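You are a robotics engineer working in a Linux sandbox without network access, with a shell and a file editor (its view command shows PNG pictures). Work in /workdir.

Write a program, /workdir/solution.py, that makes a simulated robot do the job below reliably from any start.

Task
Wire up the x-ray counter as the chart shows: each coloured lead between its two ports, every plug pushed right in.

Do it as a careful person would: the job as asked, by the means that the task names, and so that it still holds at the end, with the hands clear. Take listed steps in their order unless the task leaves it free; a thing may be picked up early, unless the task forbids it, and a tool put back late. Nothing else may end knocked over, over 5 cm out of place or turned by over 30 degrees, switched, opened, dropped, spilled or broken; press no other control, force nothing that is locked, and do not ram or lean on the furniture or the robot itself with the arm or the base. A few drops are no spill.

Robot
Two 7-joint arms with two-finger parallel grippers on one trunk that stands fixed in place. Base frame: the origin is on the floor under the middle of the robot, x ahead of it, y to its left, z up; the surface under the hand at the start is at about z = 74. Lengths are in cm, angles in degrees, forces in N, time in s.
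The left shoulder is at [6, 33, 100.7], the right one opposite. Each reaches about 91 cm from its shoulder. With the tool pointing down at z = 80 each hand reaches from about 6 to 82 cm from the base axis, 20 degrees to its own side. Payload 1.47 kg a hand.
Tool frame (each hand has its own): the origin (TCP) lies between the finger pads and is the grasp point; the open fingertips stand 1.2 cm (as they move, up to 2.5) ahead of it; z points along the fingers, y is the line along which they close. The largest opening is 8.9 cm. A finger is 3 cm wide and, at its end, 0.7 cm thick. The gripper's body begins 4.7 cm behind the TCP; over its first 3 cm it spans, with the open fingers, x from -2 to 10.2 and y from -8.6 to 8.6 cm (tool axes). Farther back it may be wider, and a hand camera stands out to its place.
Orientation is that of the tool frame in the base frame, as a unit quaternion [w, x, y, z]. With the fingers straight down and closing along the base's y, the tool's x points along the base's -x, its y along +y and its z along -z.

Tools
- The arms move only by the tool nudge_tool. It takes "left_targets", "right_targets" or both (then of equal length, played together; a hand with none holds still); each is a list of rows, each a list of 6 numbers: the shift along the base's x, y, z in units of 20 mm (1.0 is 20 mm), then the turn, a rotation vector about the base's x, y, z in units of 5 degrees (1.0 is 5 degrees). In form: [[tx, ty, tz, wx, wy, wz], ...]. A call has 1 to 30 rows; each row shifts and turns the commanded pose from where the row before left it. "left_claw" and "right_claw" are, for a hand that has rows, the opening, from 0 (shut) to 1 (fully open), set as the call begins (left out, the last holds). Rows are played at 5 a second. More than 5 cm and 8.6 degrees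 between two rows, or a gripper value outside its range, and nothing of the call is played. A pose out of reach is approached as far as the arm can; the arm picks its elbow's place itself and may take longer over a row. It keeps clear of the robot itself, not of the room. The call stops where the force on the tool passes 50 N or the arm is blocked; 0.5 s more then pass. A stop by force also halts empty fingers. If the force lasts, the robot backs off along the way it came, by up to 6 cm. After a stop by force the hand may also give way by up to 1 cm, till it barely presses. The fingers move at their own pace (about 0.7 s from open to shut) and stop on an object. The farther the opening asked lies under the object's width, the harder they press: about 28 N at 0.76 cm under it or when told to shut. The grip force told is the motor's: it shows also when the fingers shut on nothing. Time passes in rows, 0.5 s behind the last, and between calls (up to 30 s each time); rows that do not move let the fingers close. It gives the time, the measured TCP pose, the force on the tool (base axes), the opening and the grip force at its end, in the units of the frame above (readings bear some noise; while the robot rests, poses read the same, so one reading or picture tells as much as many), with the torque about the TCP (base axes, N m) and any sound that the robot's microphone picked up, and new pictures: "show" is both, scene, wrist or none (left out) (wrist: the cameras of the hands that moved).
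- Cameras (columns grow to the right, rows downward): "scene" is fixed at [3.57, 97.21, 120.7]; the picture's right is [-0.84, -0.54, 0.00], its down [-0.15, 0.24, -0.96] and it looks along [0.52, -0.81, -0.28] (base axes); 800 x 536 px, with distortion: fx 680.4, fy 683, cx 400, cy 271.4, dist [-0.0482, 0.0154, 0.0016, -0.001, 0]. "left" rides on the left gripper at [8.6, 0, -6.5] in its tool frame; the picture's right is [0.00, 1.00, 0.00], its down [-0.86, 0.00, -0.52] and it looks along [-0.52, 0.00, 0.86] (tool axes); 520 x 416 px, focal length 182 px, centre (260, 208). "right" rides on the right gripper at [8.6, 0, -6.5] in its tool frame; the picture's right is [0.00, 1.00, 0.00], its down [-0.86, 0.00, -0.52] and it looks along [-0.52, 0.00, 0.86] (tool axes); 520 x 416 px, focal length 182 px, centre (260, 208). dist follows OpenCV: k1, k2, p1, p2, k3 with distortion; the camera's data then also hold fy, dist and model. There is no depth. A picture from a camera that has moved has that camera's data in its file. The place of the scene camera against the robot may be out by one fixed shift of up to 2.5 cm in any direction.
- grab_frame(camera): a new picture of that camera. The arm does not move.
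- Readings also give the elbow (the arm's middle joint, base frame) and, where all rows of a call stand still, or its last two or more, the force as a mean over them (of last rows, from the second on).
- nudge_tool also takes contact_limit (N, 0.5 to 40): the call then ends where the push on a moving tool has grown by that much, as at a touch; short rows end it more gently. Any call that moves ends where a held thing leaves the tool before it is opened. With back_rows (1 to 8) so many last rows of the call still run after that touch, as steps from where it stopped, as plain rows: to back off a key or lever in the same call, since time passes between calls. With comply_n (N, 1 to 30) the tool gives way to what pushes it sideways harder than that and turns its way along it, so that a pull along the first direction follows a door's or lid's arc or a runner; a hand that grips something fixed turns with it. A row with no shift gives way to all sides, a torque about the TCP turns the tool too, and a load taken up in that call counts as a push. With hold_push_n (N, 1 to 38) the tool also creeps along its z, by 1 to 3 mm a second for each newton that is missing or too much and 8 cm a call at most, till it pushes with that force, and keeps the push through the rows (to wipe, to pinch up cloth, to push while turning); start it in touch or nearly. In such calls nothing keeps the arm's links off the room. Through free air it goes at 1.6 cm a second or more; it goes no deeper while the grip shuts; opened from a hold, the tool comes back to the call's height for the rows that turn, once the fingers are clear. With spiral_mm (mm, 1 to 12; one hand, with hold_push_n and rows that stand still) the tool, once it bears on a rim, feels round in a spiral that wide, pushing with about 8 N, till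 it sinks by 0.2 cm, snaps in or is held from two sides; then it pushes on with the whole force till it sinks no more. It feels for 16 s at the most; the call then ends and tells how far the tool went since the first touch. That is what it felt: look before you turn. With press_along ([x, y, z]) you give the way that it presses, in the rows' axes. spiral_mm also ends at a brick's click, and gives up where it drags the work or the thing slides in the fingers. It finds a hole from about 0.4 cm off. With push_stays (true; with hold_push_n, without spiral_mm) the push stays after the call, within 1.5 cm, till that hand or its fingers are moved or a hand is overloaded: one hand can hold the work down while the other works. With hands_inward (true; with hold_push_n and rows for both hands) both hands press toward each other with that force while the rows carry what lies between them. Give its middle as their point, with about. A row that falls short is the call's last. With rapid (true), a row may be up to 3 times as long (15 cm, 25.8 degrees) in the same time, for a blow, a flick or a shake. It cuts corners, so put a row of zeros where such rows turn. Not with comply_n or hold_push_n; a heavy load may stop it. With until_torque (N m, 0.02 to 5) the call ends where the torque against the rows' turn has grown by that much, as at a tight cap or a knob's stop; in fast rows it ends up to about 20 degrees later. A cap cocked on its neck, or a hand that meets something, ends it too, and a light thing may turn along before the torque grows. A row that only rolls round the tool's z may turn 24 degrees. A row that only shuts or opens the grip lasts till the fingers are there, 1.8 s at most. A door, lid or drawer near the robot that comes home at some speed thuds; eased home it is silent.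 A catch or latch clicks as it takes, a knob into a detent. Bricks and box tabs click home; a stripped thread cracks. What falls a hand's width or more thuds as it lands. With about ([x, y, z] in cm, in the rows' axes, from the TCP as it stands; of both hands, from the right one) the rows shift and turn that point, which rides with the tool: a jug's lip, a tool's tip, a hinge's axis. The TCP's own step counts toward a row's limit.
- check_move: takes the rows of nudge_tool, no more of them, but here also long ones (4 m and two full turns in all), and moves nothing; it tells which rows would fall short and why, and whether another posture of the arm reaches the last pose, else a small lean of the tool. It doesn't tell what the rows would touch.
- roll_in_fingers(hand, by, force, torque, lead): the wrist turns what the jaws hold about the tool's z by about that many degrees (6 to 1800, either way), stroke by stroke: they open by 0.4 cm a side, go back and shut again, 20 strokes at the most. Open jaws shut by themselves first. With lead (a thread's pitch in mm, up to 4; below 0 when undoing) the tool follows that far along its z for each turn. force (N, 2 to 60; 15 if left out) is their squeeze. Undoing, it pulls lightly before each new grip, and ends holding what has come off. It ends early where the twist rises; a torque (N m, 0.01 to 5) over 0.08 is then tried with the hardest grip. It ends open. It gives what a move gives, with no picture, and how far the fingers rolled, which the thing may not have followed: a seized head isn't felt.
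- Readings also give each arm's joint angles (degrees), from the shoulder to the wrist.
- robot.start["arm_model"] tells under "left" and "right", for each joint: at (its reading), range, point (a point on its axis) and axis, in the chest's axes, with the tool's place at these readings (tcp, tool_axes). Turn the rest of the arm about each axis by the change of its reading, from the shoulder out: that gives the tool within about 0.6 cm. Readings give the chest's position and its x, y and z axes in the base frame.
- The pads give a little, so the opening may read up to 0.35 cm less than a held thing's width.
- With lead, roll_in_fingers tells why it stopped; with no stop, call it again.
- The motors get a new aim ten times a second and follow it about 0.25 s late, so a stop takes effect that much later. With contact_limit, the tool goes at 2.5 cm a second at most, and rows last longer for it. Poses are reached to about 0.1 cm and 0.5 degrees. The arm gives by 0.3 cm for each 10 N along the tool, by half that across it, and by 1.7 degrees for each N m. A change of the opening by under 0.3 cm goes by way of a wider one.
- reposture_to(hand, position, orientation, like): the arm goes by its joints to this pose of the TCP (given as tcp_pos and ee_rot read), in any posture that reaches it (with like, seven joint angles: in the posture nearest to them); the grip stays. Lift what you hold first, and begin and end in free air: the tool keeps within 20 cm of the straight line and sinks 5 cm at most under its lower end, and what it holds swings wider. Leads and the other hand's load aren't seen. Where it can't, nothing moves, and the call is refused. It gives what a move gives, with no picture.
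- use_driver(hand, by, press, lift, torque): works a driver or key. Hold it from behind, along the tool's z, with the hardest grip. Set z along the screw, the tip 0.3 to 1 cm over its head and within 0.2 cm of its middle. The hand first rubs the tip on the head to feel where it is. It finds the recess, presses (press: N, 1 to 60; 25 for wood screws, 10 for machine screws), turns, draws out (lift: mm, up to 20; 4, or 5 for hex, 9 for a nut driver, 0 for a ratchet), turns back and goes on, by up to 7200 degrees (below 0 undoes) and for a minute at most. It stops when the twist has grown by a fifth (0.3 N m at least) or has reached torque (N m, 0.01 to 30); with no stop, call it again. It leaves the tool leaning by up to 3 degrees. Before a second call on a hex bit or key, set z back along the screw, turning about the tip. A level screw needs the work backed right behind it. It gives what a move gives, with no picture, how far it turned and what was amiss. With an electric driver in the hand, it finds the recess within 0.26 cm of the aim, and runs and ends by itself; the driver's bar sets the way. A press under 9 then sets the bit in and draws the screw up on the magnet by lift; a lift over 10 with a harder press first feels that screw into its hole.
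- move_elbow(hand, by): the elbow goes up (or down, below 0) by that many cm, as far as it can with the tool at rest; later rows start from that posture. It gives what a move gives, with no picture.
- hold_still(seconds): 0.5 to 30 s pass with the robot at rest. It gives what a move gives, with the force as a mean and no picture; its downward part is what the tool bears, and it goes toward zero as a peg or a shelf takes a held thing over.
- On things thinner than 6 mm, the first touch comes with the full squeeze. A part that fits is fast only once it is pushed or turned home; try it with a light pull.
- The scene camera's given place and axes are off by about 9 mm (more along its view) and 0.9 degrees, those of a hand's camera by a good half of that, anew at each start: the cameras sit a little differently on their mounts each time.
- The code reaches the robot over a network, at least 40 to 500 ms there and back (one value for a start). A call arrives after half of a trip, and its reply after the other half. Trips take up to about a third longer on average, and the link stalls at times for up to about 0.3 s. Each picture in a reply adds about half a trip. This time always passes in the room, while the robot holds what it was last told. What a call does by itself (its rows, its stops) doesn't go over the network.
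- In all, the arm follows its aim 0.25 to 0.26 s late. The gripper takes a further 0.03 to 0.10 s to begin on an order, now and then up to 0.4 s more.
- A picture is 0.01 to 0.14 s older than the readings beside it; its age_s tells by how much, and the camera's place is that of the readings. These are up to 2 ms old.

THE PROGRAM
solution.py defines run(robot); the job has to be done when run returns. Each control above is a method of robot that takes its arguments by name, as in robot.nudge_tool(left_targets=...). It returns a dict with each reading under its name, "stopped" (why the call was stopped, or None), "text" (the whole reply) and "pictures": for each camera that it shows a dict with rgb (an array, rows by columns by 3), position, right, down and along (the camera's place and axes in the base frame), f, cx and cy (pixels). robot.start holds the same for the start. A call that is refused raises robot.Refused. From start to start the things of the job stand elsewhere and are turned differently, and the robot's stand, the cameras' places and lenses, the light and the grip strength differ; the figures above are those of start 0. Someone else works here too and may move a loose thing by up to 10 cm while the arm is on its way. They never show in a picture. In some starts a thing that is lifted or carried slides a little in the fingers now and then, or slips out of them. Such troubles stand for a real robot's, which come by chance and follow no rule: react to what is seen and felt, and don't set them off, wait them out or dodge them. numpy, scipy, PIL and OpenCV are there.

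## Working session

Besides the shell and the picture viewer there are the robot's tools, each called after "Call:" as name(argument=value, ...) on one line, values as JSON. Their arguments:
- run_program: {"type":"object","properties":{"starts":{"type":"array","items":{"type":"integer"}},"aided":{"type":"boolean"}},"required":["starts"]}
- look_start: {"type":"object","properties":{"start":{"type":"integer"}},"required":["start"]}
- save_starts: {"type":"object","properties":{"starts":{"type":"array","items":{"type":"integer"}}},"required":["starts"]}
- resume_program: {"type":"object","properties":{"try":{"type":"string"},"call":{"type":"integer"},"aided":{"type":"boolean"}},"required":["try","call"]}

Start 0 reads:
clock: 0.0
left_tcp_pos: [36.4, 14.45, 109.66]
left_ee_rot: [0.0, 0.0, 1.0, 0.0]
left_ft_force: [-0.4, 0.3, 0.2]
left_moment: [0.01, 0.03, 0.0]
left_gripper_width: 8.87
left_gripper_force: 0.0
left_joint angles: [70.4, -27.9, -29.3, 118.1, -13.2, 86.7, -135.2]
left_elbow: [5.28, 42.73, 128.76]
right_tcp_pos: [35.82, -15.81, 109.97]
right_ee_rot: [0.0, 0.0, 1.0, 0.0]
right_ft_force: [0.5, -0.5, -0.6]
right_moment: [-0.02, 0.01, -0.01]
right_gripper_width: 8.87
right_gripper_force: 0.1
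right_joint angles: [57.4, -27.8, -20.4, 119.5, -9.4, 86.8, -140.3]
right_elbow: [2.71, -41.61, 128.84]
chest position: [0.0, -0.01, 100.68]
chest axes: [[1.0, 0.0004, 0.0], [-0.0004, 1.0, 0.0], [0.0, 0.0, 1.0]]
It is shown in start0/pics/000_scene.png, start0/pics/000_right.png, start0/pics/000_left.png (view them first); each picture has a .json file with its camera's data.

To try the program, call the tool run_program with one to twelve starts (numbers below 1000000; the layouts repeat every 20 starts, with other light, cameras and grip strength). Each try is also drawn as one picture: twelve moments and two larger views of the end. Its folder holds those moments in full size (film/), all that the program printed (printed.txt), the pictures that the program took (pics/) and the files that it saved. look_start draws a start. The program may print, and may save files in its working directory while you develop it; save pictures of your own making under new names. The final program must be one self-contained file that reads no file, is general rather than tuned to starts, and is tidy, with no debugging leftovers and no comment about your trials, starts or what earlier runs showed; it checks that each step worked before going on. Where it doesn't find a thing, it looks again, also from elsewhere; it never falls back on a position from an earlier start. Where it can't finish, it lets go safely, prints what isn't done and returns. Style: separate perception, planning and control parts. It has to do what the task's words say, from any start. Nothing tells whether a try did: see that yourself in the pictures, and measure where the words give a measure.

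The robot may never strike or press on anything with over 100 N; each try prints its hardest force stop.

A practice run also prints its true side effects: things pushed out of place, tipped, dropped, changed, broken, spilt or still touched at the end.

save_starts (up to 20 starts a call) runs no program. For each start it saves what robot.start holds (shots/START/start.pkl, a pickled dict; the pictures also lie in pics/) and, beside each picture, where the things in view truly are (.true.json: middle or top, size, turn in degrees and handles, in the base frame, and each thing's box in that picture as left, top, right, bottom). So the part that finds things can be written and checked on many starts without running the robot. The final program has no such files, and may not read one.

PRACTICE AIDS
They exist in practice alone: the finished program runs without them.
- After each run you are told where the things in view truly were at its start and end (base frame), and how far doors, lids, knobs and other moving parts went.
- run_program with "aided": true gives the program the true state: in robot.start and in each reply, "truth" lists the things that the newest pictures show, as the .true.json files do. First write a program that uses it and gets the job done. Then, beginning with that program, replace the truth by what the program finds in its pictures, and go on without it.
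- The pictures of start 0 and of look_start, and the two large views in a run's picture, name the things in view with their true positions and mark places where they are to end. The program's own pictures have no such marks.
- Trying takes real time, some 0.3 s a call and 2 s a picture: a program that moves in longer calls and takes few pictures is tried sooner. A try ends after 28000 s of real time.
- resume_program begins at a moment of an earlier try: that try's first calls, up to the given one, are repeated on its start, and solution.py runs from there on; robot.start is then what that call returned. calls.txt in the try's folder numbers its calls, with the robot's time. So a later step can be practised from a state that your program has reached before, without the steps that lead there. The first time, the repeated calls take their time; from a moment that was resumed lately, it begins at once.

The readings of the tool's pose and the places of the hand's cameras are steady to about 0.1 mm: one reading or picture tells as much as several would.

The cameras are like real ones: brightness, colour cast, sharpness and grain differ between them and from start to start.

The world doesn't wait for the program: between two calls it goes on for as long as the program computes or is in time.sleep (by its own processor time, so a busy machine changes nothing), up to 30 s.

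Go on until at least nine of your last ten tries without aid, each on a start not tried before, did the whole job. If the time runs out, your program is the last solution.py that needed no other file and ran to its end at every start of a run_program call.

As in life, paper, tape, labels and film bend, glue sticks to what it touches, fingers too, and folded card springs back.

```bash
cd /workdir; ls -laR . | head -50; cat start0/pics/*.json; nproc; free -g; python3 -c "import cv2, numpy, scipy; print(cv2.__version__, numpy.__version__, scipy.__version__)"; pip list 2>/dev/null
```

```text
.:
total 16
drwxr-xr-x  4 agent agent 4096 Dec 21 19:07 .
drwxr-xr-x 22 root  root  4096 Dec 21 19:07 ..
drwxr-xr-x  2 agent agent 4096 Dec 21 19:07 pics
drwxr-xr-x  3 agent agent 4096 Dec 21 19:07 start0

./pics:
total 8
drwxr-xr-x 2 agent agent 4096 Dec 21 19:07 .
drwxr-xr-x 4 agent agent 4096 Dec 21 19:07 ..

./start0:
total 12
drwxr-xr-x 3 agent agent 4096 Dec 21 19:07 .
drwxr-xr-x 4 agent agent 4096 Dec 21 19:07 ..
drwxr-xr-x 2 agent agent 4096 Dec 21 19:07 pics

./start0/pics:
total 1140
drwxr-xr-x 2 agent agent   4096 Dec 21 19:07 .
drwxr-xr-x 3 agent agent   4096 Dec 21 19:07 ..
-rw-r--r-- 1 agent agent    195 Jan  1  1970 000_left.json
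-rw-r--r-- 1 agent agent 293897 Jan  1  1970 000_left.png
-rw-r--r-- 1 agent agent    196 Jan  1  1970 000_right.json
-rw-r--r-- 1 agent agent 288394 Jan  1  1970 000_right.png
-rw-r--r-- 1 agent agent    273 Jan  1  1970 000_scene.json
-rw-r--r-- 1 agent agent 561071 Jan  1  1970 000_scene.png
{"position": [27.83, 14.46, 116.02], "right": [-0.0002, 1.0, -0.0006], "down": [0.8561, 0.0006, 0.5168], "along": [0.5168, -0.0005, -0.8561], "f": 182.1, "cx": 260.0, "cy": 208.0, "age_s": 0.047}{"position": [27.17, -15.72, 116.46], "right": [-0.0004, 1.0, -0.0009], "down": [0.8563, 0.0008, 0.5164], "along": [0.5164, -0.0006, -0.8563], "f": 182.1, "cx": 260.0, "cy": 208.0, "age_s": 0.029}{"position": [3.57, 97.21, 120.7], "right": [-0.8392, -0.5438, 0.0], "down": [-0.1534, 0.2367, -0.9594], "along": [0.5217, -0.8052, -0.2821], "f": 680.4, "cx": 400.0, "cy": 271.4, "fy": 683.0, "dist": [-0.0482, 0.0154, 0.0016, -0.001, 0], "model": "radial", "age_s": 0.108}2
               total        used        free      shared  buff/cache   available
Mem:               3           0           3           0           0           3
Swap:              0           0           0
4.12.0 2.3.5 1.16.1
```

View /workdir/start0/pics/000_scene.png

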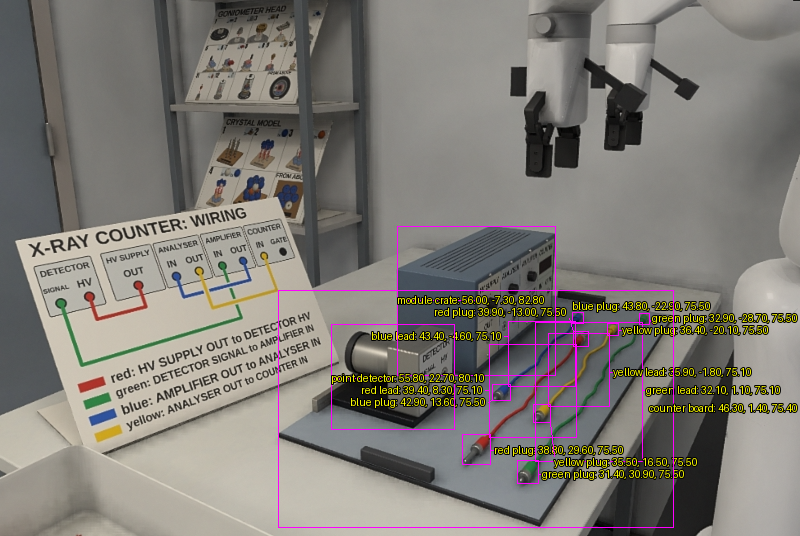

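View /workdir/start0/pics/000_right.png

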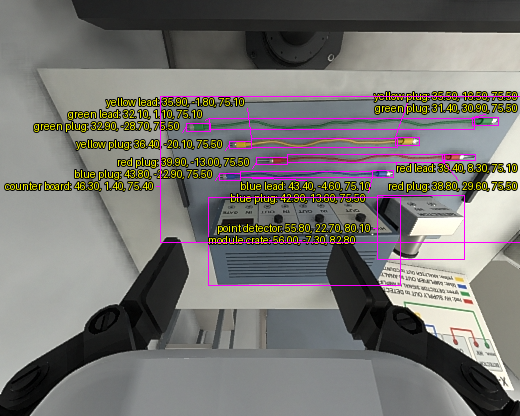

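View /workdir/start0/pics/000_left.png

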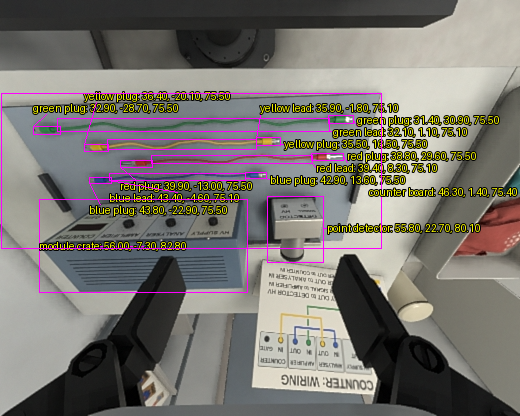

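Call:
save_starts(starts=[0,1,2,3,4,5,6,7,8,9,10,11,12,13,14,15,16,17,18,19])

```text
shots/0: start.pkl, pics/000_scene.true.json, pics/000_right.true.json, pics/000_left.true.json
shots/1: start.pkl, pics/000_scene.true.json, pics/000_right.true.json, pics/000_left.true.json
shots/2: start.pkl, pics/000_scene.true.json, pics/000_right.true.json, pics/000_left.true.json
shots/3: start.pkl, pics/000_scene.true.json, pics/000_right.true.json, pics/000_left.true.json
shots/4: start.pkl, pics/000_scene.true.json, pics/000_right.true.json, pics/000_left.true.json
shots/5: start.pkl, pics/000_scene.true.json, pics/000_right.true.json, pics/000_left.true.json
shots/6: start.pkl, pics/000_scene.true.json, pics/000_right.true.json, pics/000_left.true.json
shots/7: start.pkl, pics/000_scene.true.json, pics/000_right.true.json, pics/000_left.true.json
shots/8: start.pkl, pics/000_scene.true.json, pics/000_right.true.json, pics/000_left.true.json
shots/9: start.pkl, pics/000_scene.true.json, pics/000_right.true.json, pics/000_left.true.json
shots/10: start.pkl, pics/000_scene.true.json, pics/000_right.true.json, pics/000_left.true.json
shots/11: start.pkl, pics/000_scene.true.json, pics/000_right.true.json, pics/000_left.true.json
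shots/12: start.pkl, pics/000_scene.true.json, pics/000_right.true.json, pics/000_left.true.json
shots/13: start.pkl, pics/000_scene.true.json, pics/000_right.true.json, pics/000_left.true.json
shots/14: start.pkl, pics/000_scene.true.json, pics/000_right.true.json, pics/000_left.true.json
shots/15: start.pkl, pics/000_scene.true.json, pics/000_right.true.json, pics/000_left.true.json
shots/16: start.pkl, pics/000_scene.true.json, pics/000_right.true.json, pics/000_left.true.json
shots/17: start.pkl, pics/000_scene.true.json, pics/000_right.true.json, pics/000_left.true.json
shots/18: start.pkl, pics/000_scene.true.json, pics/000_right.true.json, pics/000_left.true.json
shots/19: start.pkl, pics/000_scene.true.json, pics/000_right.true.json, pics/000_left.true.json
```

```bash
cd /workdir; ls -R shots/0; cat shots/0/pics/000_scene.true.json; echo; python3 -c "
import pickle
d=pickle.load(open('shots/0/start.pkl','rb'))
for k,v in d.items():
    if k=='pictures':
        for c,p in v.items(): print(c,{kk:(vv if kk!='rgb' else vv.shape) for kk,vv in p.items()})
    else: print(k,v)
"
```

```text
shots/0:
pics
start.pkl

shots/0/pics:
000_left.json
000_left.png
000_left.true.json
000_right.json
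000_right.png
000_right.true.json
000_scene.json
000_scene.png
000_scene.true.json
{"time_s": 0.0, "things": [{"name": "red lead", "centre": [39.4, 8.3, 75.1], "corners": [[38.9, 26.3, 75.5], [39.8, -9.7, 75.5], [39.8, -9.7, 75.5], [38.9, 26.3, 75.5]], "top_z": 75.5, "box": [489, 344, 576, 437]}, {"name": "red plug", "centre": [38.8, 29.6, 75.5], "size": [1.4, 1.4, 7.0], "yaw": 2.0, "tilt": 90, "foot_top_z": [74.8, 76.2], "box": [462, 434, 490, 464]}, {"name": "red plug", "centre": [39.9, -13.0, 75.5], "size": [1.4, 1.4, 7.0], "yaw": 2.0, "tilt": 90, "foot_top_z": [74.8, 76.2], "box": [573, 331, 588, 346]}, {"name": "green lead", "centre": [32.1, 1.1, 75.1], "corners": [[31.5, 28.6, 75.5], [32.8, -26.4, 75.5], [32.8, -26.4, 75.5], [31.5, 28.6, 75.5]], "top_z": 75.5, "box": [535, 322, 642, 461]}, {"name": "green plug", "centre": [31.4, 30.9, 75.5], "size": [1.4, 1.4, 5.0], "yaw": 3.0, "tilt": 90, "foot_top_z": [74.8, 76.2], "box": [517, 460, 538, 483]}, {"name": "green plug", "centre": [32.9, -28.7, 75.5], "size": [1.4, 1.4, 5.0], "yaw": 2.0, "tilt": 90, "foot_top_z": [74.8, 76.2], "box": [639, 313, 649, 324]}, {"name": "blue lead", "centre": [43.4, -4.6, 75.1], "corners": [[43.0, 11.4, 75.5], [43.8, -20.6, 75.5], [43.8, -20.6, 75.5], [43.0, 11.4, 75.5]], "top_z": 75.5, "box": [508, 321, 575, 386]}, {"name": "blue plug", "centre": [42.9, 13.6, 75.5], "size": [1.4, 1.4, 5.0], "yaw": 2.0, "tilt": 90, "foot_top_z": [74.8, 76.2], "box": [492, 384, 510, 400]}, {"name": "blue plug", "centre": [43.8, -22.9, 75.5], "size": [1.4, 1.4, 5.0], "yaw": 2.0, "tilt": 90, "foot_top_z": [74.8, 76.2], "box": [572, 312, 583, 323]}, {"name": "yellow lead", "centre": [35.9, -1.8, 75.1], "corners": [[35.5, 14.2, 75.5], [36.3, -17.8, 75.5], [36.3, -17.8, 75.5], [35.5, 14.2, 75.5]], "top_z": 75.5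, "box": [548, 333, 609, 406]}, {"name": "yellow plug", "centre": [35.5, 16.5, 75.5], "size": [1.4, 1.4, 5.0], "yaw": -179.0, "tilt": 90, "foot_top_z": [74.8, 76.2], "box": [533, 404, 550, 422]}, {"name": "yellow plug", "centre": [36.4, -20.1, 75.5], "size": [1.4, 1.4, 5.0], "yaw": 2.0, "tilt": 90, "foot_top_z": [74.8, 76.2], "box": [607, 323, 618, 335]}, {"name": "module crate", "centre": [56.0, -7.3, 82.8], "size": [36.0, 15.2, 16.0], "yaw": -89.0, "tilt": 0, "foot_top_z": [74.8, 90.8], "box": [397, 226, 555, 375]}, {"name": "point detector", "centre": [55.8, 22.7, 80.1], "size": [12.0, 14.0, 10.6], "yaw": -89.0, "tilt": 0, "foot_top_z": [74.8, 85.4], "box": [331, 324, 454, 429]}, {"name": "counter board", "centre": [46.3, 1.4, 75.4], "size": [74.0, 37.0, 2.8], "yaw": -89.0, "tilt": 0, "foot_top_z": [74.0, 76.8], "box": [278, 290, 673, 527]}]}
stopped None
text clock: 0.0
left_tcp_pos: [36.4, 14.45, 109.66]
left_ee_rot: [0.0, 0.0, 1.0, 0.0]
left_ft_force: [-0.4, 0.3, 0.2]
left_moment: [0.01, 0.03, 0.0]
left_gripper_width: 8.87
left_gripper_force: 0.0
left_joint angles: [70.4, -27.9, -29.3, 118.1, -13.2, 86.7, -135.2]
left_elbow: [5.28, 42.73, 128.76]
right_tcp_pos: [35.82, -15.81, 109.97]
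right_ee_rot: [0.0, 0.0, 1.0, 0.0]
right_ft_force: [0.5, -0.5, -0.6]
right_moment: [-0.02, 0.01, -0.01]
right_gripper_width: 8.87
right_gripper_force: 0.1
right_joint angles: [57.4, -27.8, -20.4, 119.5, -9.4, 86.8, -140.3]
right_elbow: [2.71, -41.61, 128.84]
chest position: [0.0, -0.01, 100.68]
chest axes: [[1.0, 0.0004, 0.0], [-0.0004, 1.0, 0.0], [0.0, 0.0, 1.0]]
clock 0.0
left_tcp_pos [36.4, 14.45, 109.66]
left_ee_rot [0.0, 0.0, 1.0, 0.0]
left_ft_force [-0.4, 0.3, 0.2]
left_moment [0.01, 0.03, 0.0]
left_gripper_width 8.87
left_gripper_force 0.0
left_joint angles [70.4, -27.9, -29.3, 118.1, -13.2, 86.7, -135.2]
left_elbow [5.28, 42.73, 128.76]
right_tcp_pos [35.82, -15.81, 109.97]
right_ee_rot [0.0, 0.0, 1.0, 0.0]
right_ft_force [0.5, -0.5, -0.6]
right_moment [-0.02, 0.01, -0.01]
right_gripper_width 8.87
right_gripper_force 0.1
right_joint angles [57.4, -27.8, -20.4, 119.5, -9.4, 86.8, -140.3]
right_elbow [2.71, -41.61, 128.84]
chest position [0.0, -0.01, 100.68]
chest axes [[1.0, 0.0004, 0.0], [-0.0004, 1.0, 0.0], [0.0, 0.0, 1.0]]
scene {'position': array([  3.57,  97.21, 120.7 ]), 'right': array([-0.8392, -0.5438,  0.    ]), 'down': array([-0.1534,  0.2367, -0.9594]), 'along': array([ 0.5217, -0.8052, -0.2821]), 'f': 680.4, 'cx': 400.0, 'cy': 271.4, 'fy': 683.0, 'dist': array([-0.0482,  0.0154,  0.0016, -0.001 ,  0.    ]), 'model': 'radial', 'age_s': 0.108, 'rgb': (536, 800, 3)}
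right {'position': array([ 27.17, -15.72, 116.46]), 'right': array([-4.e-04,  1.e+00, -9.e-04]), 'down': array([8.563e-01, 8.000e-04, 5.164e-01]), 'along': array([ 5.164e-01, -6.000e-04, -8.563e-01]), 'f': 182.1, 'cx': 260.0, 'cy': 208.0, 'age_s': 0.029, 'rgb': (416, 520, 3)}
left {'position': array([ 27.83,  14.46, 116.02]), 'right': array([-2.e-04,  1.e+00, -6.e-04]), 'down': array([8.561e-01, 6.000e-04, 5.168e-01]), 'along': array([ 5.168e-01, -5.000e-04, -8.561e-01]), 'f': 182.1, 'cx': 260.0, 'cy': 208.0, 'age_s': 0.047, 'rgb': (416, 520, 3)}
arm_model {'left': {'at': [70.44, -27.85, -29.3, 118.08, -13.24, 86.75, -135.17], 'range': [[-175.0, 175.0], [-116.0, 118.0], [-175.0, 175.0], [-3.0, 181.0], [-175.0, 175.0], [-95.0, 178.0], [-175.0, 175.0]], 'point': [[6.0, 33.0, 0.0], [6.0, 33.0, 0.0], [1.42, 45.9, 25.91], [5.19, 42.94, 28.04], [31.01, 19.8, 33.63], [31.01, 19.8, 33.63], [36.4, 14.44, 23.93]], 'axis': [[0.0, 0.0, -1.0], [0.9423, 0.3349, 0.0], [0.1564, -0.4402, -0.8842], [0.6769, 0.6997, -0.2286], [-0.7083, 0.7037, 0.0567], [0.7048, 0.7094, 0.0], [0.0, 0.0, 1.0]], 'slides': [False, False, False, False, False, False, False], 'tcp': [36.4, 14.44, 8.95], 'tool_axes': [[-1.0, -0.0003, 0.0], [-0.0003, 1.0, 0.0], [0.0, 0.0, -1.0]]}, 'right': {'at': [57.4, -27.76, -20.41, 119.47, -9.36, 86.83, -140.32], 'range': [[-175.0, 175.0], [-116.0, 118.0], [-175.0, 175.0], [-3.0, 181.0], [-175.0, 175.0], [-95.0, 178.0], [-175.0, 175.0]], 'point': [[6.0, -33.0, 0.0], [6.0, -33.0, 0.0], [-1.35, -44.5, 25.93], [2.54, -41.82, 28.22], [29.98, -20.67, 33.96], [29.98, -20.67, 33.96], [35.82, -15.81, 24.26]], 'axis': [[0.0, 0.0, 1.0], [-0.8425, 0.5387, 0.0], [-0.2509, -0.3924, 0.8849], [-0.6234, 0.7649, 0.1624], [0.7682, 0.6378, -0.0553], [-0.6388, 0.7694, 0.0], [0.0, 0.0, -1.0]], 'slides':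 [False, False, False, False, False, False, False], 'tcp': [35.82, -15.81, 9.28], 'tool_axes': [[-1.0, -0.0004, 0.0], [-0.0004, 1.0, 0.0], [0.0, 0.0, -1.0]]}}
```

```bash
cd /workdir; mkdir -p tmp; python3 -c "
import pickle,numpy as np,cv2
for g in range(5):
    ims=[]
    for s in range(g*4,g*4+4):
        d=pickle.load(open(f'shots/{s}/start.pkl','rb'))
        im=d['pictures']['scene']['rgb'][:,:,::-1].copy()
        cv2.putText(im,str(s),(10,30),0,1,(0,0,255),2)
        ims.append(im)
    print([i.shape for i in ims])
    cv2.imwrite(f'tmp/scenes{g}.png',np.vstack([np.hstack(ims[:2]),np.hstack(ims[2:])]))
"
```

```text
[(536, 800, 3), (536, 800, 3), (536, 800, 3), (536, 800, 3)]
[(536, 800, 3), (536, 800, 3), (536, 800, 3), (536, 800, 3)]
[(536, 800, 3), (536, 800, 3), (536, 800, 3), (536, 800, 3)]
[(536, 800, 3), (536, 800, 3), (536, 800, 3), (536, 800, 3)]
[(536, 800, 3), (536, 800, 3), (536, 800, 3), (536, 800, 3)]
```

View /workdir/tmp/scenes0.png

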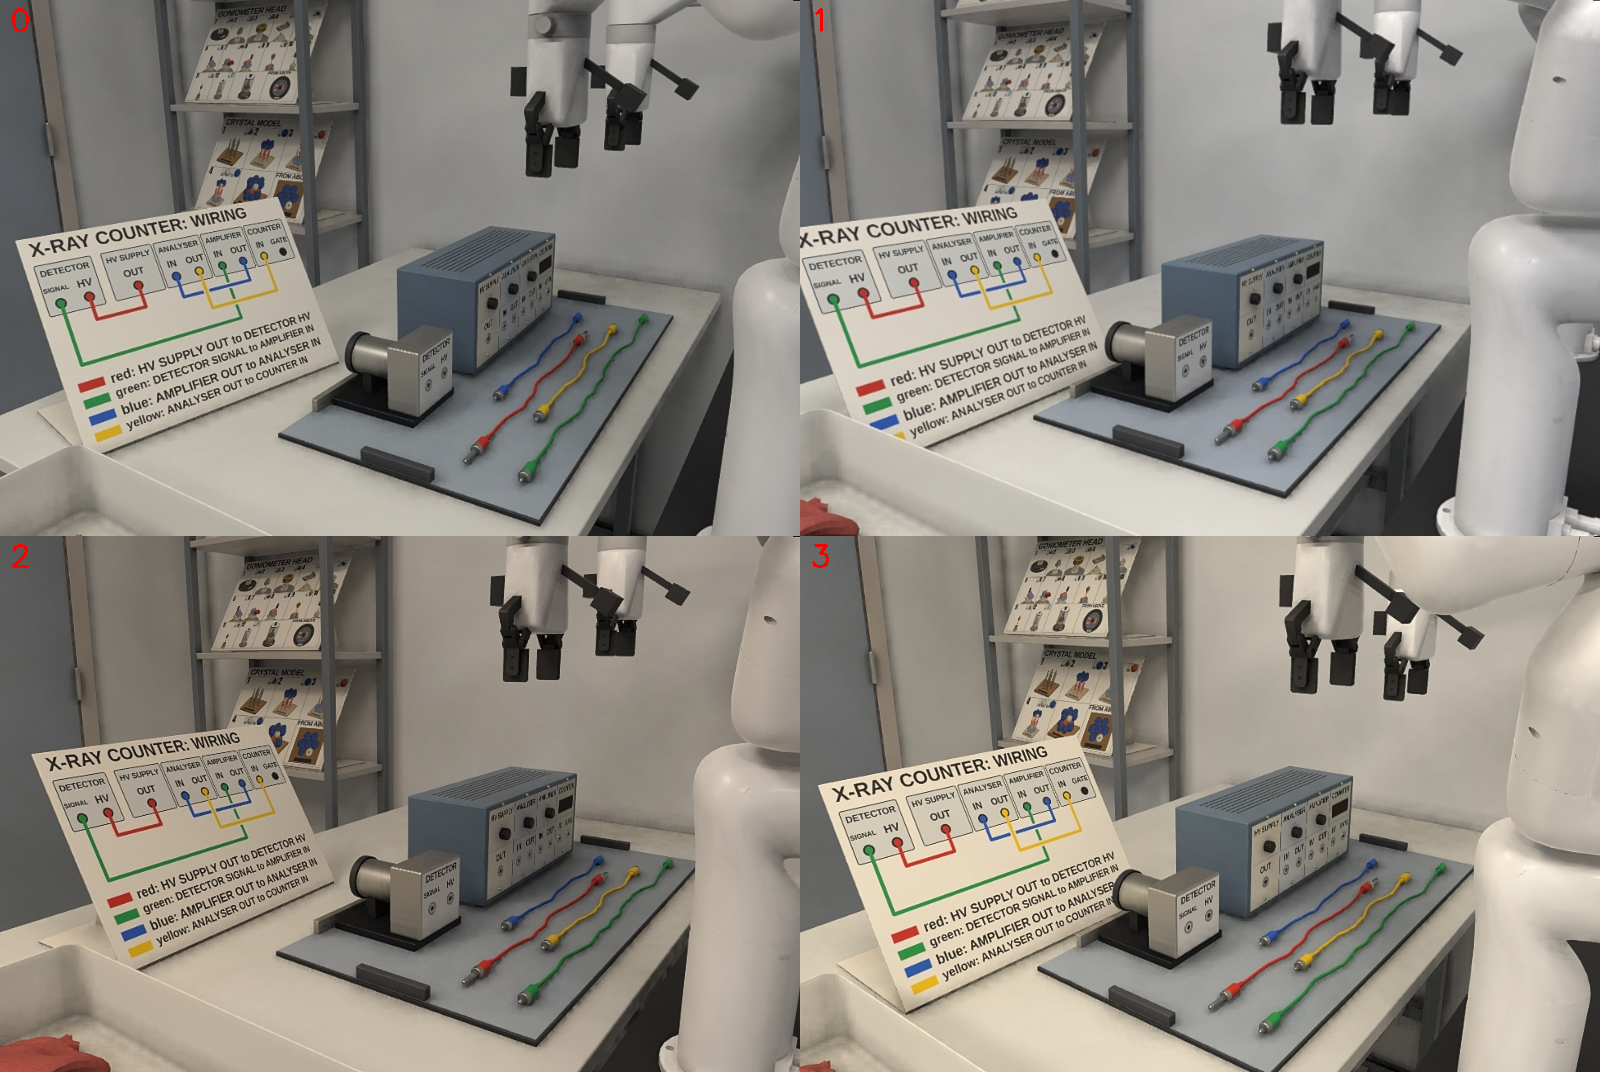

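View /workdir/tmp/scenes1.png

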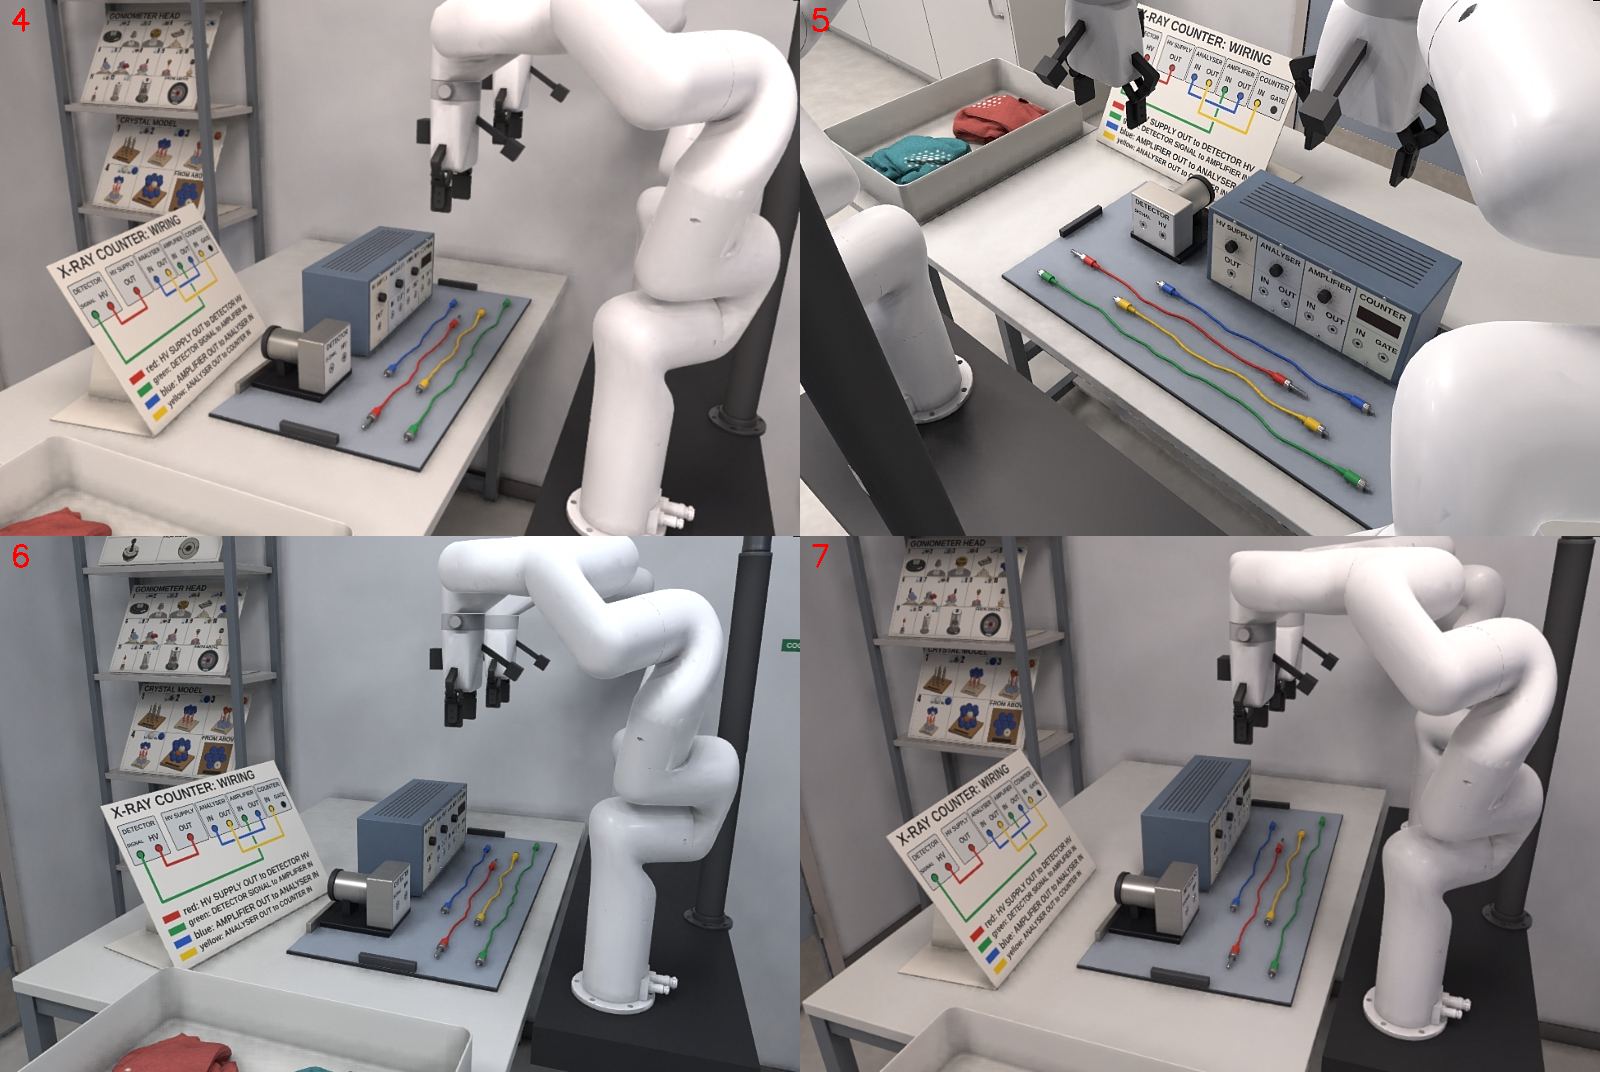

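View /workdir/tmp/scenes2.png

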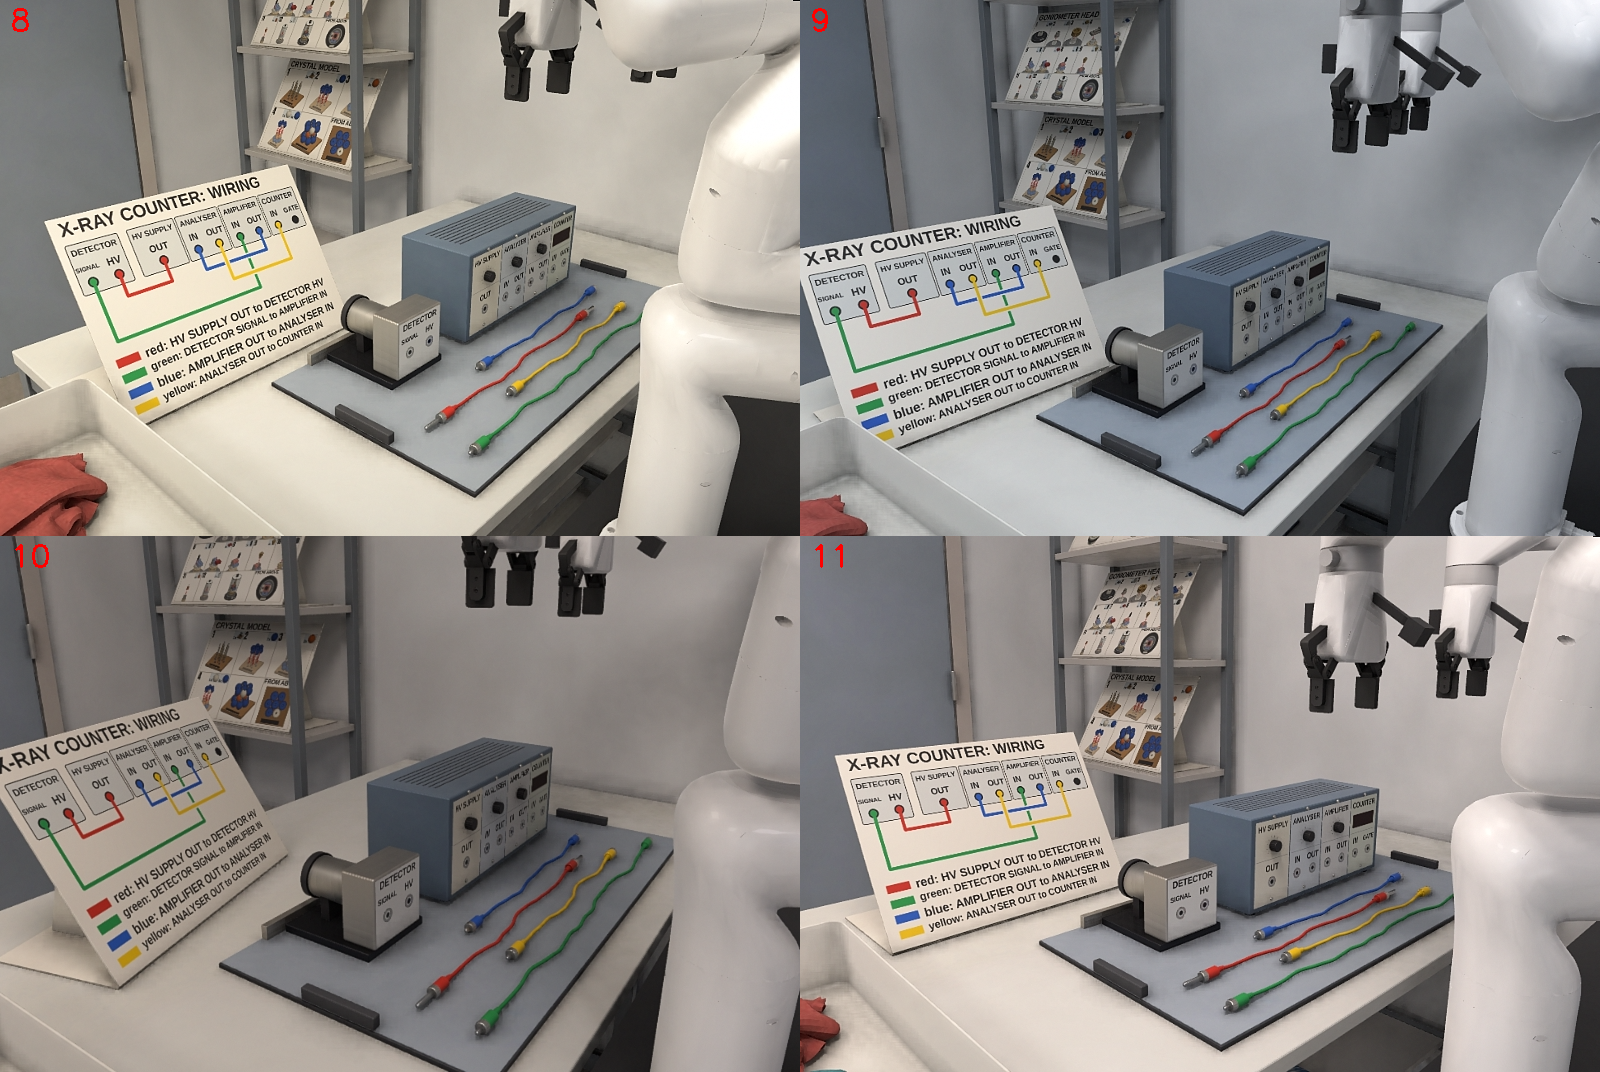

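View /workdir/tmp/scenes3.png

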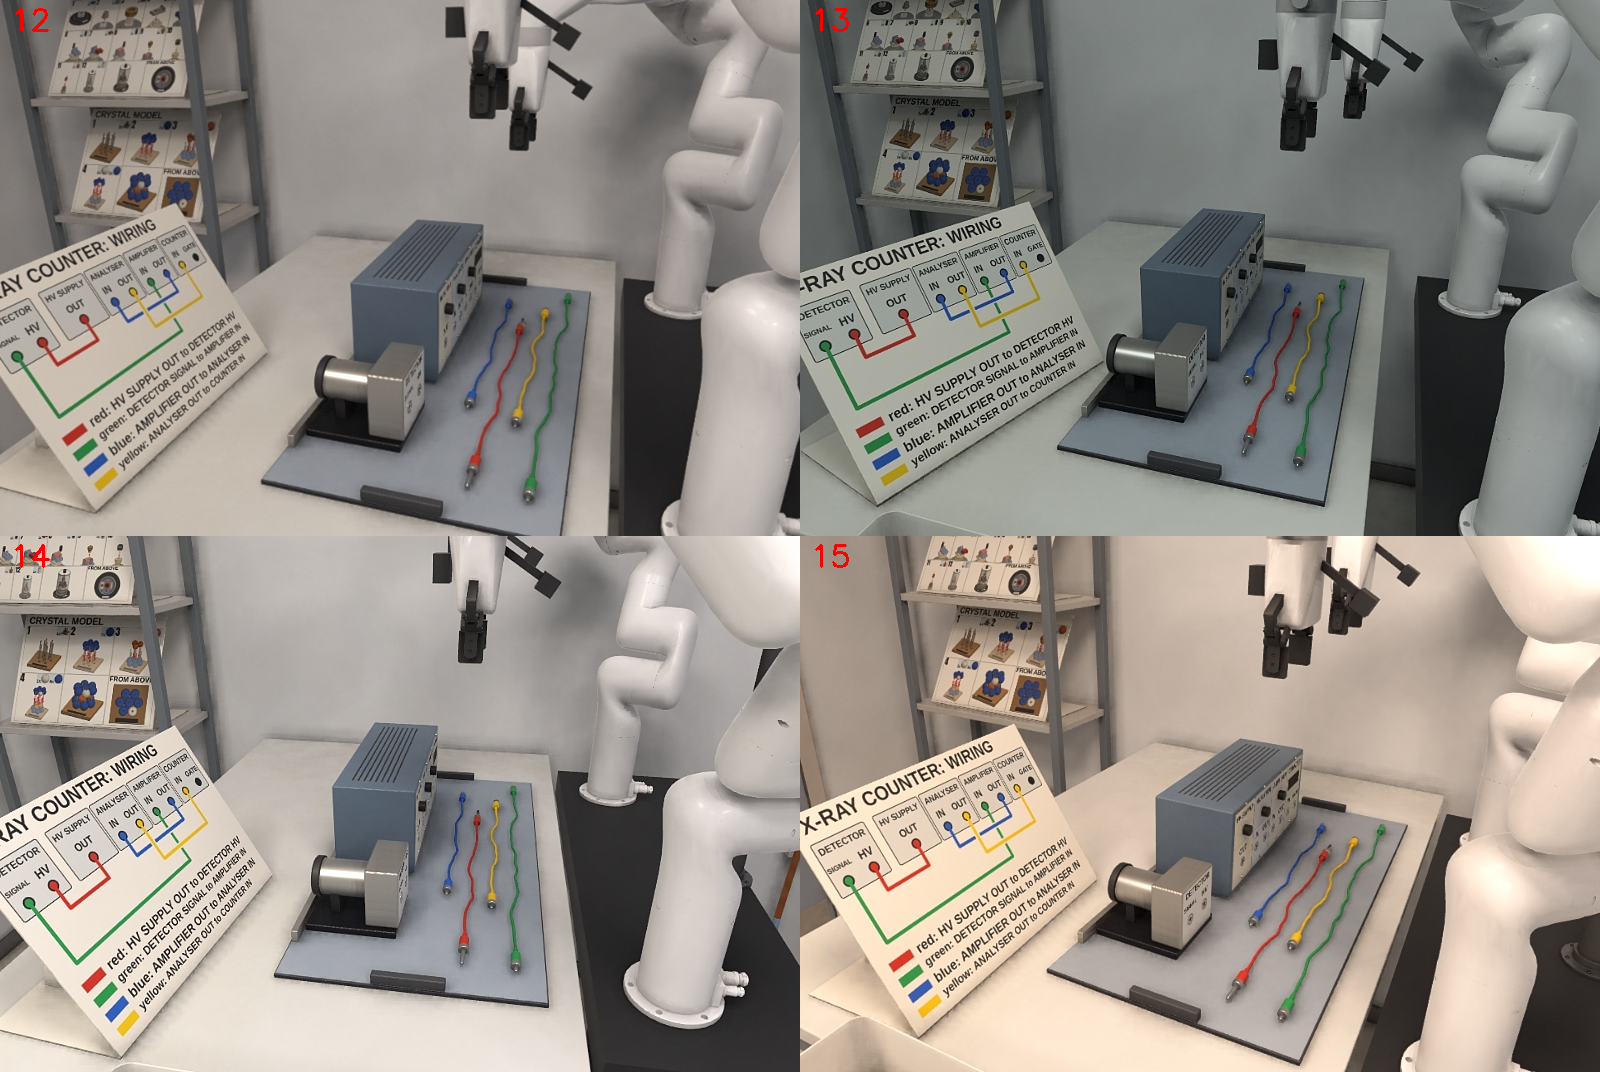

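View /workdir/tmp/scenes4.png

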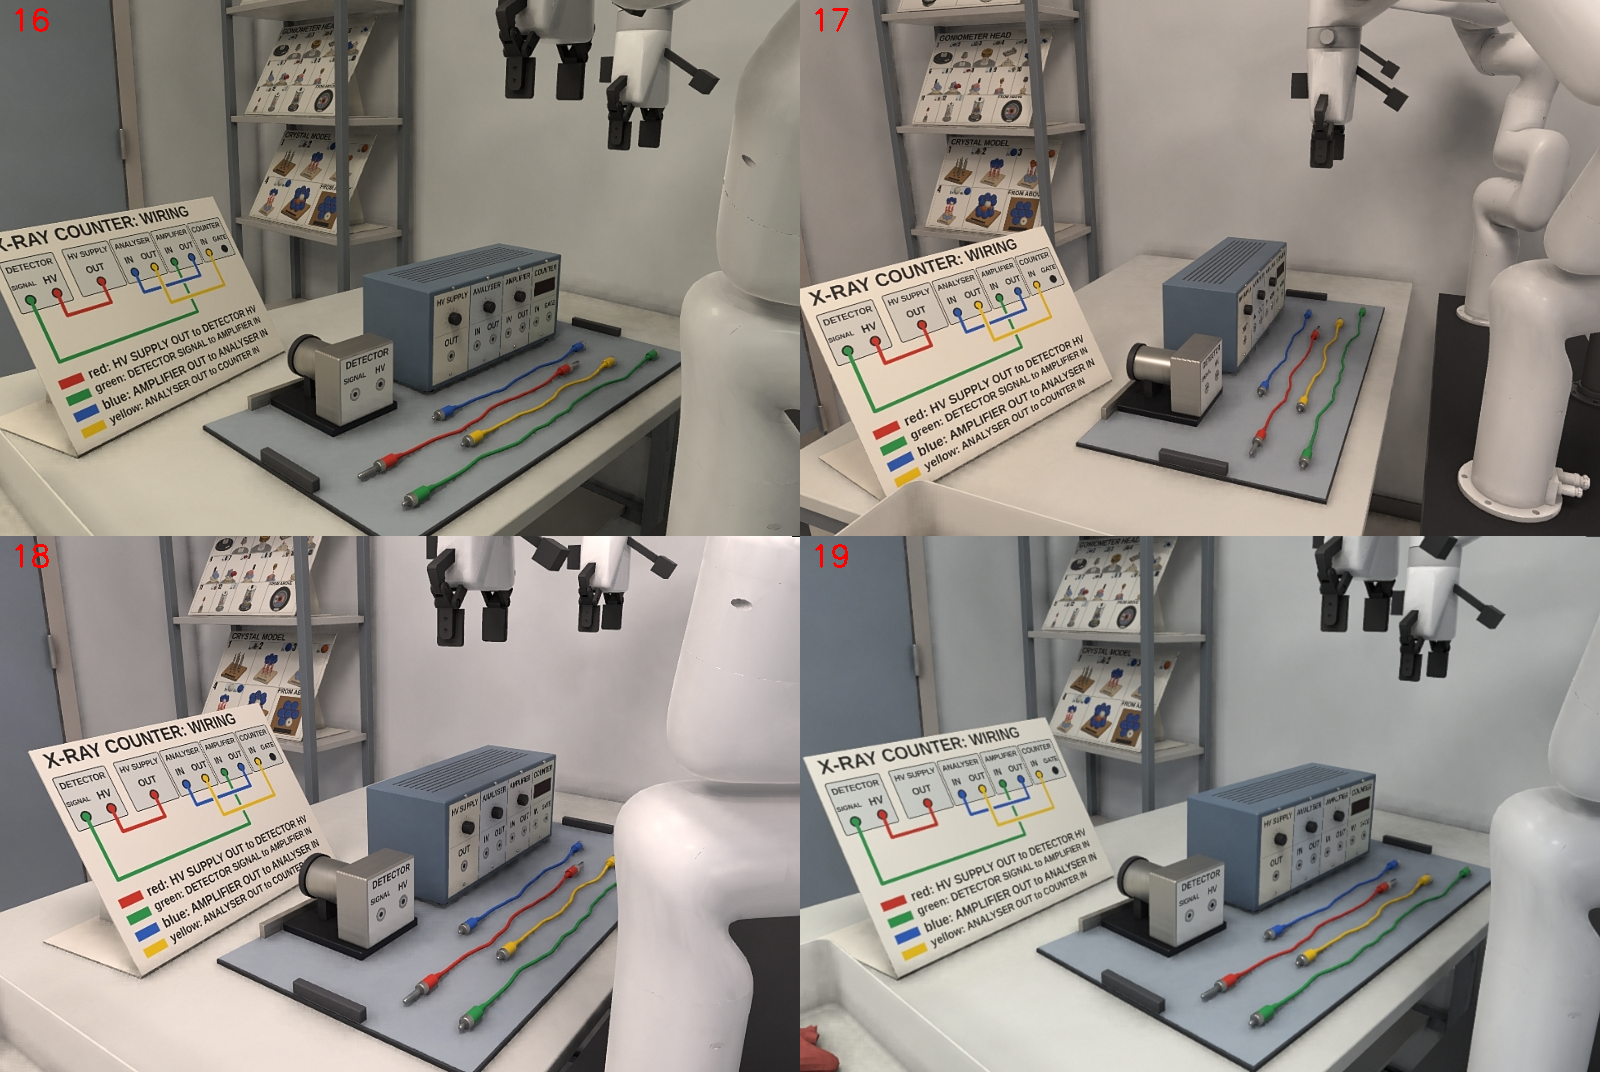

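```bash
cd /workdir; cat > tmp/t1.py <<'E'
import json,pickle,numpy as np
for s in range(20):
    T={}
    for c in ['scene','left','right']:
        for t in json.load(open(f'shots/{s}/pics/000_{c}.true.json'))['things']:
            T[(t['name'],tuple(t['centre']))]=t
    T=list(T.values())
    d=pickle.load(open(f'shots/{s}/start.pkl','rb'))
    b=[t for t in T if t['name']=='counter board'][0]
    cr=[t for t in T if t['name']=='module crate'][0]
    de=[t for t in T if t['name']=='point detector'][0]
    v=np.array(de['centre'][:2])-np.array(cr['centre'][:2])
    g=sorted([t for t in T if t['name']=='green plug'],key=lambda t:t['centre'][1])
    v=np.array(g[1]['centre'][:2])-np.array(g[0]['centre'][:2])
    a=np.arctan2(-v[0],v[1])
    R=np.array([[np.cos(a),np.sin(a)],[-np.sin(a),np.cos(a)]])
    print(s,b['centre'],b['yaw'],round(np.degrees(a),1),d['left_tcp_pos'],d['right_tcp_pos'],d['chest position'],d['left_ee_rot'],d['right_ee_rot'], d['pictures']['left']['f'], set(t['name'] for t in T)-{'counter board','module crate','point detector'}-{c+' '+k for c in ['red','green','blue','yellow'] for k in ['plug','lead']})
    print('    ',' '.join(t['name'][:1]+str(np.round(R@(np.array(t['centre'][:2])-b['centre'][:2]),1)) for t in sorted(T,key=lambda t:(t['name'],t['centre'][1])) if 'lead' not in t['name'] and t is not b))
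E
python3 tmp/t1.py
```

```text
0 [46.3, 1.4, 75.4] -89.0 1.4 [36.4, 14.45, 109.66] [35.82, -15.81, 109.97] [0.0, -0.01, 100.68] [0.0, 0.0, 1.0, 0.0] [0.0, 0.0, 1.0, 0.0] 182.1 set()
     b[ -3.1 -24.2] b[-3.1 12.3] g[-14.2 -29.8] g[-14.2  29.9] m[ 9.5 -8.9] p[10.  21.1] r[ -6.8 -14.2] r[-6.8 28.4] y[-10.4 -21.2] y[-10.4  15.4]
1 [45.7, 1.4, 75.4] -90.0 0.4 [36.9, 13.15, 114.15] [34.91, -17.74, 115.91] [0.01, -0.0, 100.7] [0.0, 0.0, 1.0, 0.0] [0.0, 0.0, 1.0, 0.0] 182.1 set()
     b[ -3.1 -24.3] b[-3.1 12.3] g[-14.2 -29.7] g[-14.2  29.8] m[ 9.4 -9. ] p[10. 21.] r[ -6.8 -14.3] r[-6.8 28.3] y[-10.4 -21.2] y[-10.5  15.3]
2 [41.5, 2.0, 75.4] -90.0 -0.0 [36.02, 15.35, 110.49] [35.76, -15.96, 113.58] [0.0, -0.0, 100.68] [0.0, 0.0, 1.0, 0.0] [0.0, 0.0, 1.0, 0.0] 182.1 set()
     b[ -3.1 -24.3] b[-3.1 12.3] g[-14.2 -29.8] g[-14.2  29.8] m[ 9.4 -9. ] p[10. 21.] r[ -6.8 -14.3] r[-6.8 28.3] y[-10.5 -21.3] y[-10.5  15.3]
3 [46.5, 2.0, 75.4] -90.0 -0.0 [35.26, 17.08, 113.26] [36.62, -13.87, 108.93] [0.0, -0.0, 100.7] [0.0, 0.0, 1.0, 0.0] [0.0, 0.0, 1.0, 0.0] 182.1 set()
     b[ -3.1 -24.3] b[-3.1 12.3] g[-14.2 -29.8] g[-14.2  29.8] m[ 9.4 -9. ] p[10. 21.] r[ -6.8 -14.3] r[-6.8 28.3] y[-10.5 -21.3] y[-10.5  15.3]
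4 [51.5, -3.0, 75.4] -90.0 -0.0 [37.19, 12.32, 109.27] [35.75, -15.96, 115.8] [-0.02, -0.0, 100.72] [0.0, 0.0, 1.0, 0.0] [0.0, 0.0, 1.0, 0.0] 182.1 set()
     b[ -3.1 -24.3] b[-3.1 12.3] g[-14.2 -29.8] g[-14.2  29.8] m[ 9.4 -9. ] p[10. 21.] r[ -6.8 -14.3] r[-6.8 28.3] y[-10.5 -21.3] y[-10.5  15.3]
5 [46.5, 7.0, 75.4] -90.0 -0.0 [38.87, 25.11, 109.3] [37.33, -11.81, 118.17] [0.01, -0.0, 100.69] [0.001, -0.001, 1.0, 0.0] [0.0, 0.0, 1.0, 0.0] 182.1 set()
     b[ -3.1 -24.3] b[-3.1 12.3] g[-14.2 -29.8] g[-14.2  29.8] m[ 9.4 -9. ] p[10. 21.] r[ -6.8 -14.3] r[-6.8 28.3] y[-10.5 -21.3] y[-10.5  15.3]
6 [41.5, 2.0, 75.4] -90.0 -0.0 [36.47, 14.31, 112.88] [35.93, -15.58, 112.54] [-0.0, 0.02, 100.7] [0.0, -0.001, 1.0, 0.0] [0.0, 0.0, 1.0, 0.0] 182.1 set()
     b[ -3.1 -24.3] b[-3.1 12.3] g[-14.2 -29.8] g[-14.2  29.8] m[ 9.4 -9. ] p[10. 21.] r[ -6.8 -14.3] r[-6.8 28.3] y[-10.5 -21.3] y[-10.5  15.3]
7 [43.2, 1.5, 75.4] -87.0 2.9 [36.41, 14.39, 111.16] [37.29, -11.95, 109.45] [0.01, -0.01, 100.7] [0.0, 0.0, 1.0, 0.0] [0.0, 0.0, 1.0, 0.0] 182.1 set()
     b[ -3.1 -24.3] b[-3.2 12.3] g[-14.2 -29.8] g[-14.2  29.8] m[ 9.4 -9. ] p[10. 21.] r[ -6.8 -14.3] r[-6.9 28.3] y[-10.5 -21.3] y[-10.5  15.3]Traceback (most recent call last):
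  File "/workdir/tmp/t1.py", line 9, in <module>
    b=[t for t in T if t['name']=='counter board'][0]
      ~~~~~~~~~~~~~~~~~~~~~~~~~~~~~~~~~~~~~~~~~~~~^^^
IndexError: list index out of range
```

```bash
cd /workdir; python3 -c "
import pickle,numpy as np,cv2
d=pickle.load(open('shots/5/start.pkl','rb'))
im=d['pictures']['scene']['rgb'][:,:,::-1]
cv2.imwrite('tmp/a.png',cv2.resize(im[160:510,190:680],None,fx=3,fy=3,interpolation=cv2.INTER_CUBIC))
"
```

```text
(no output)
```

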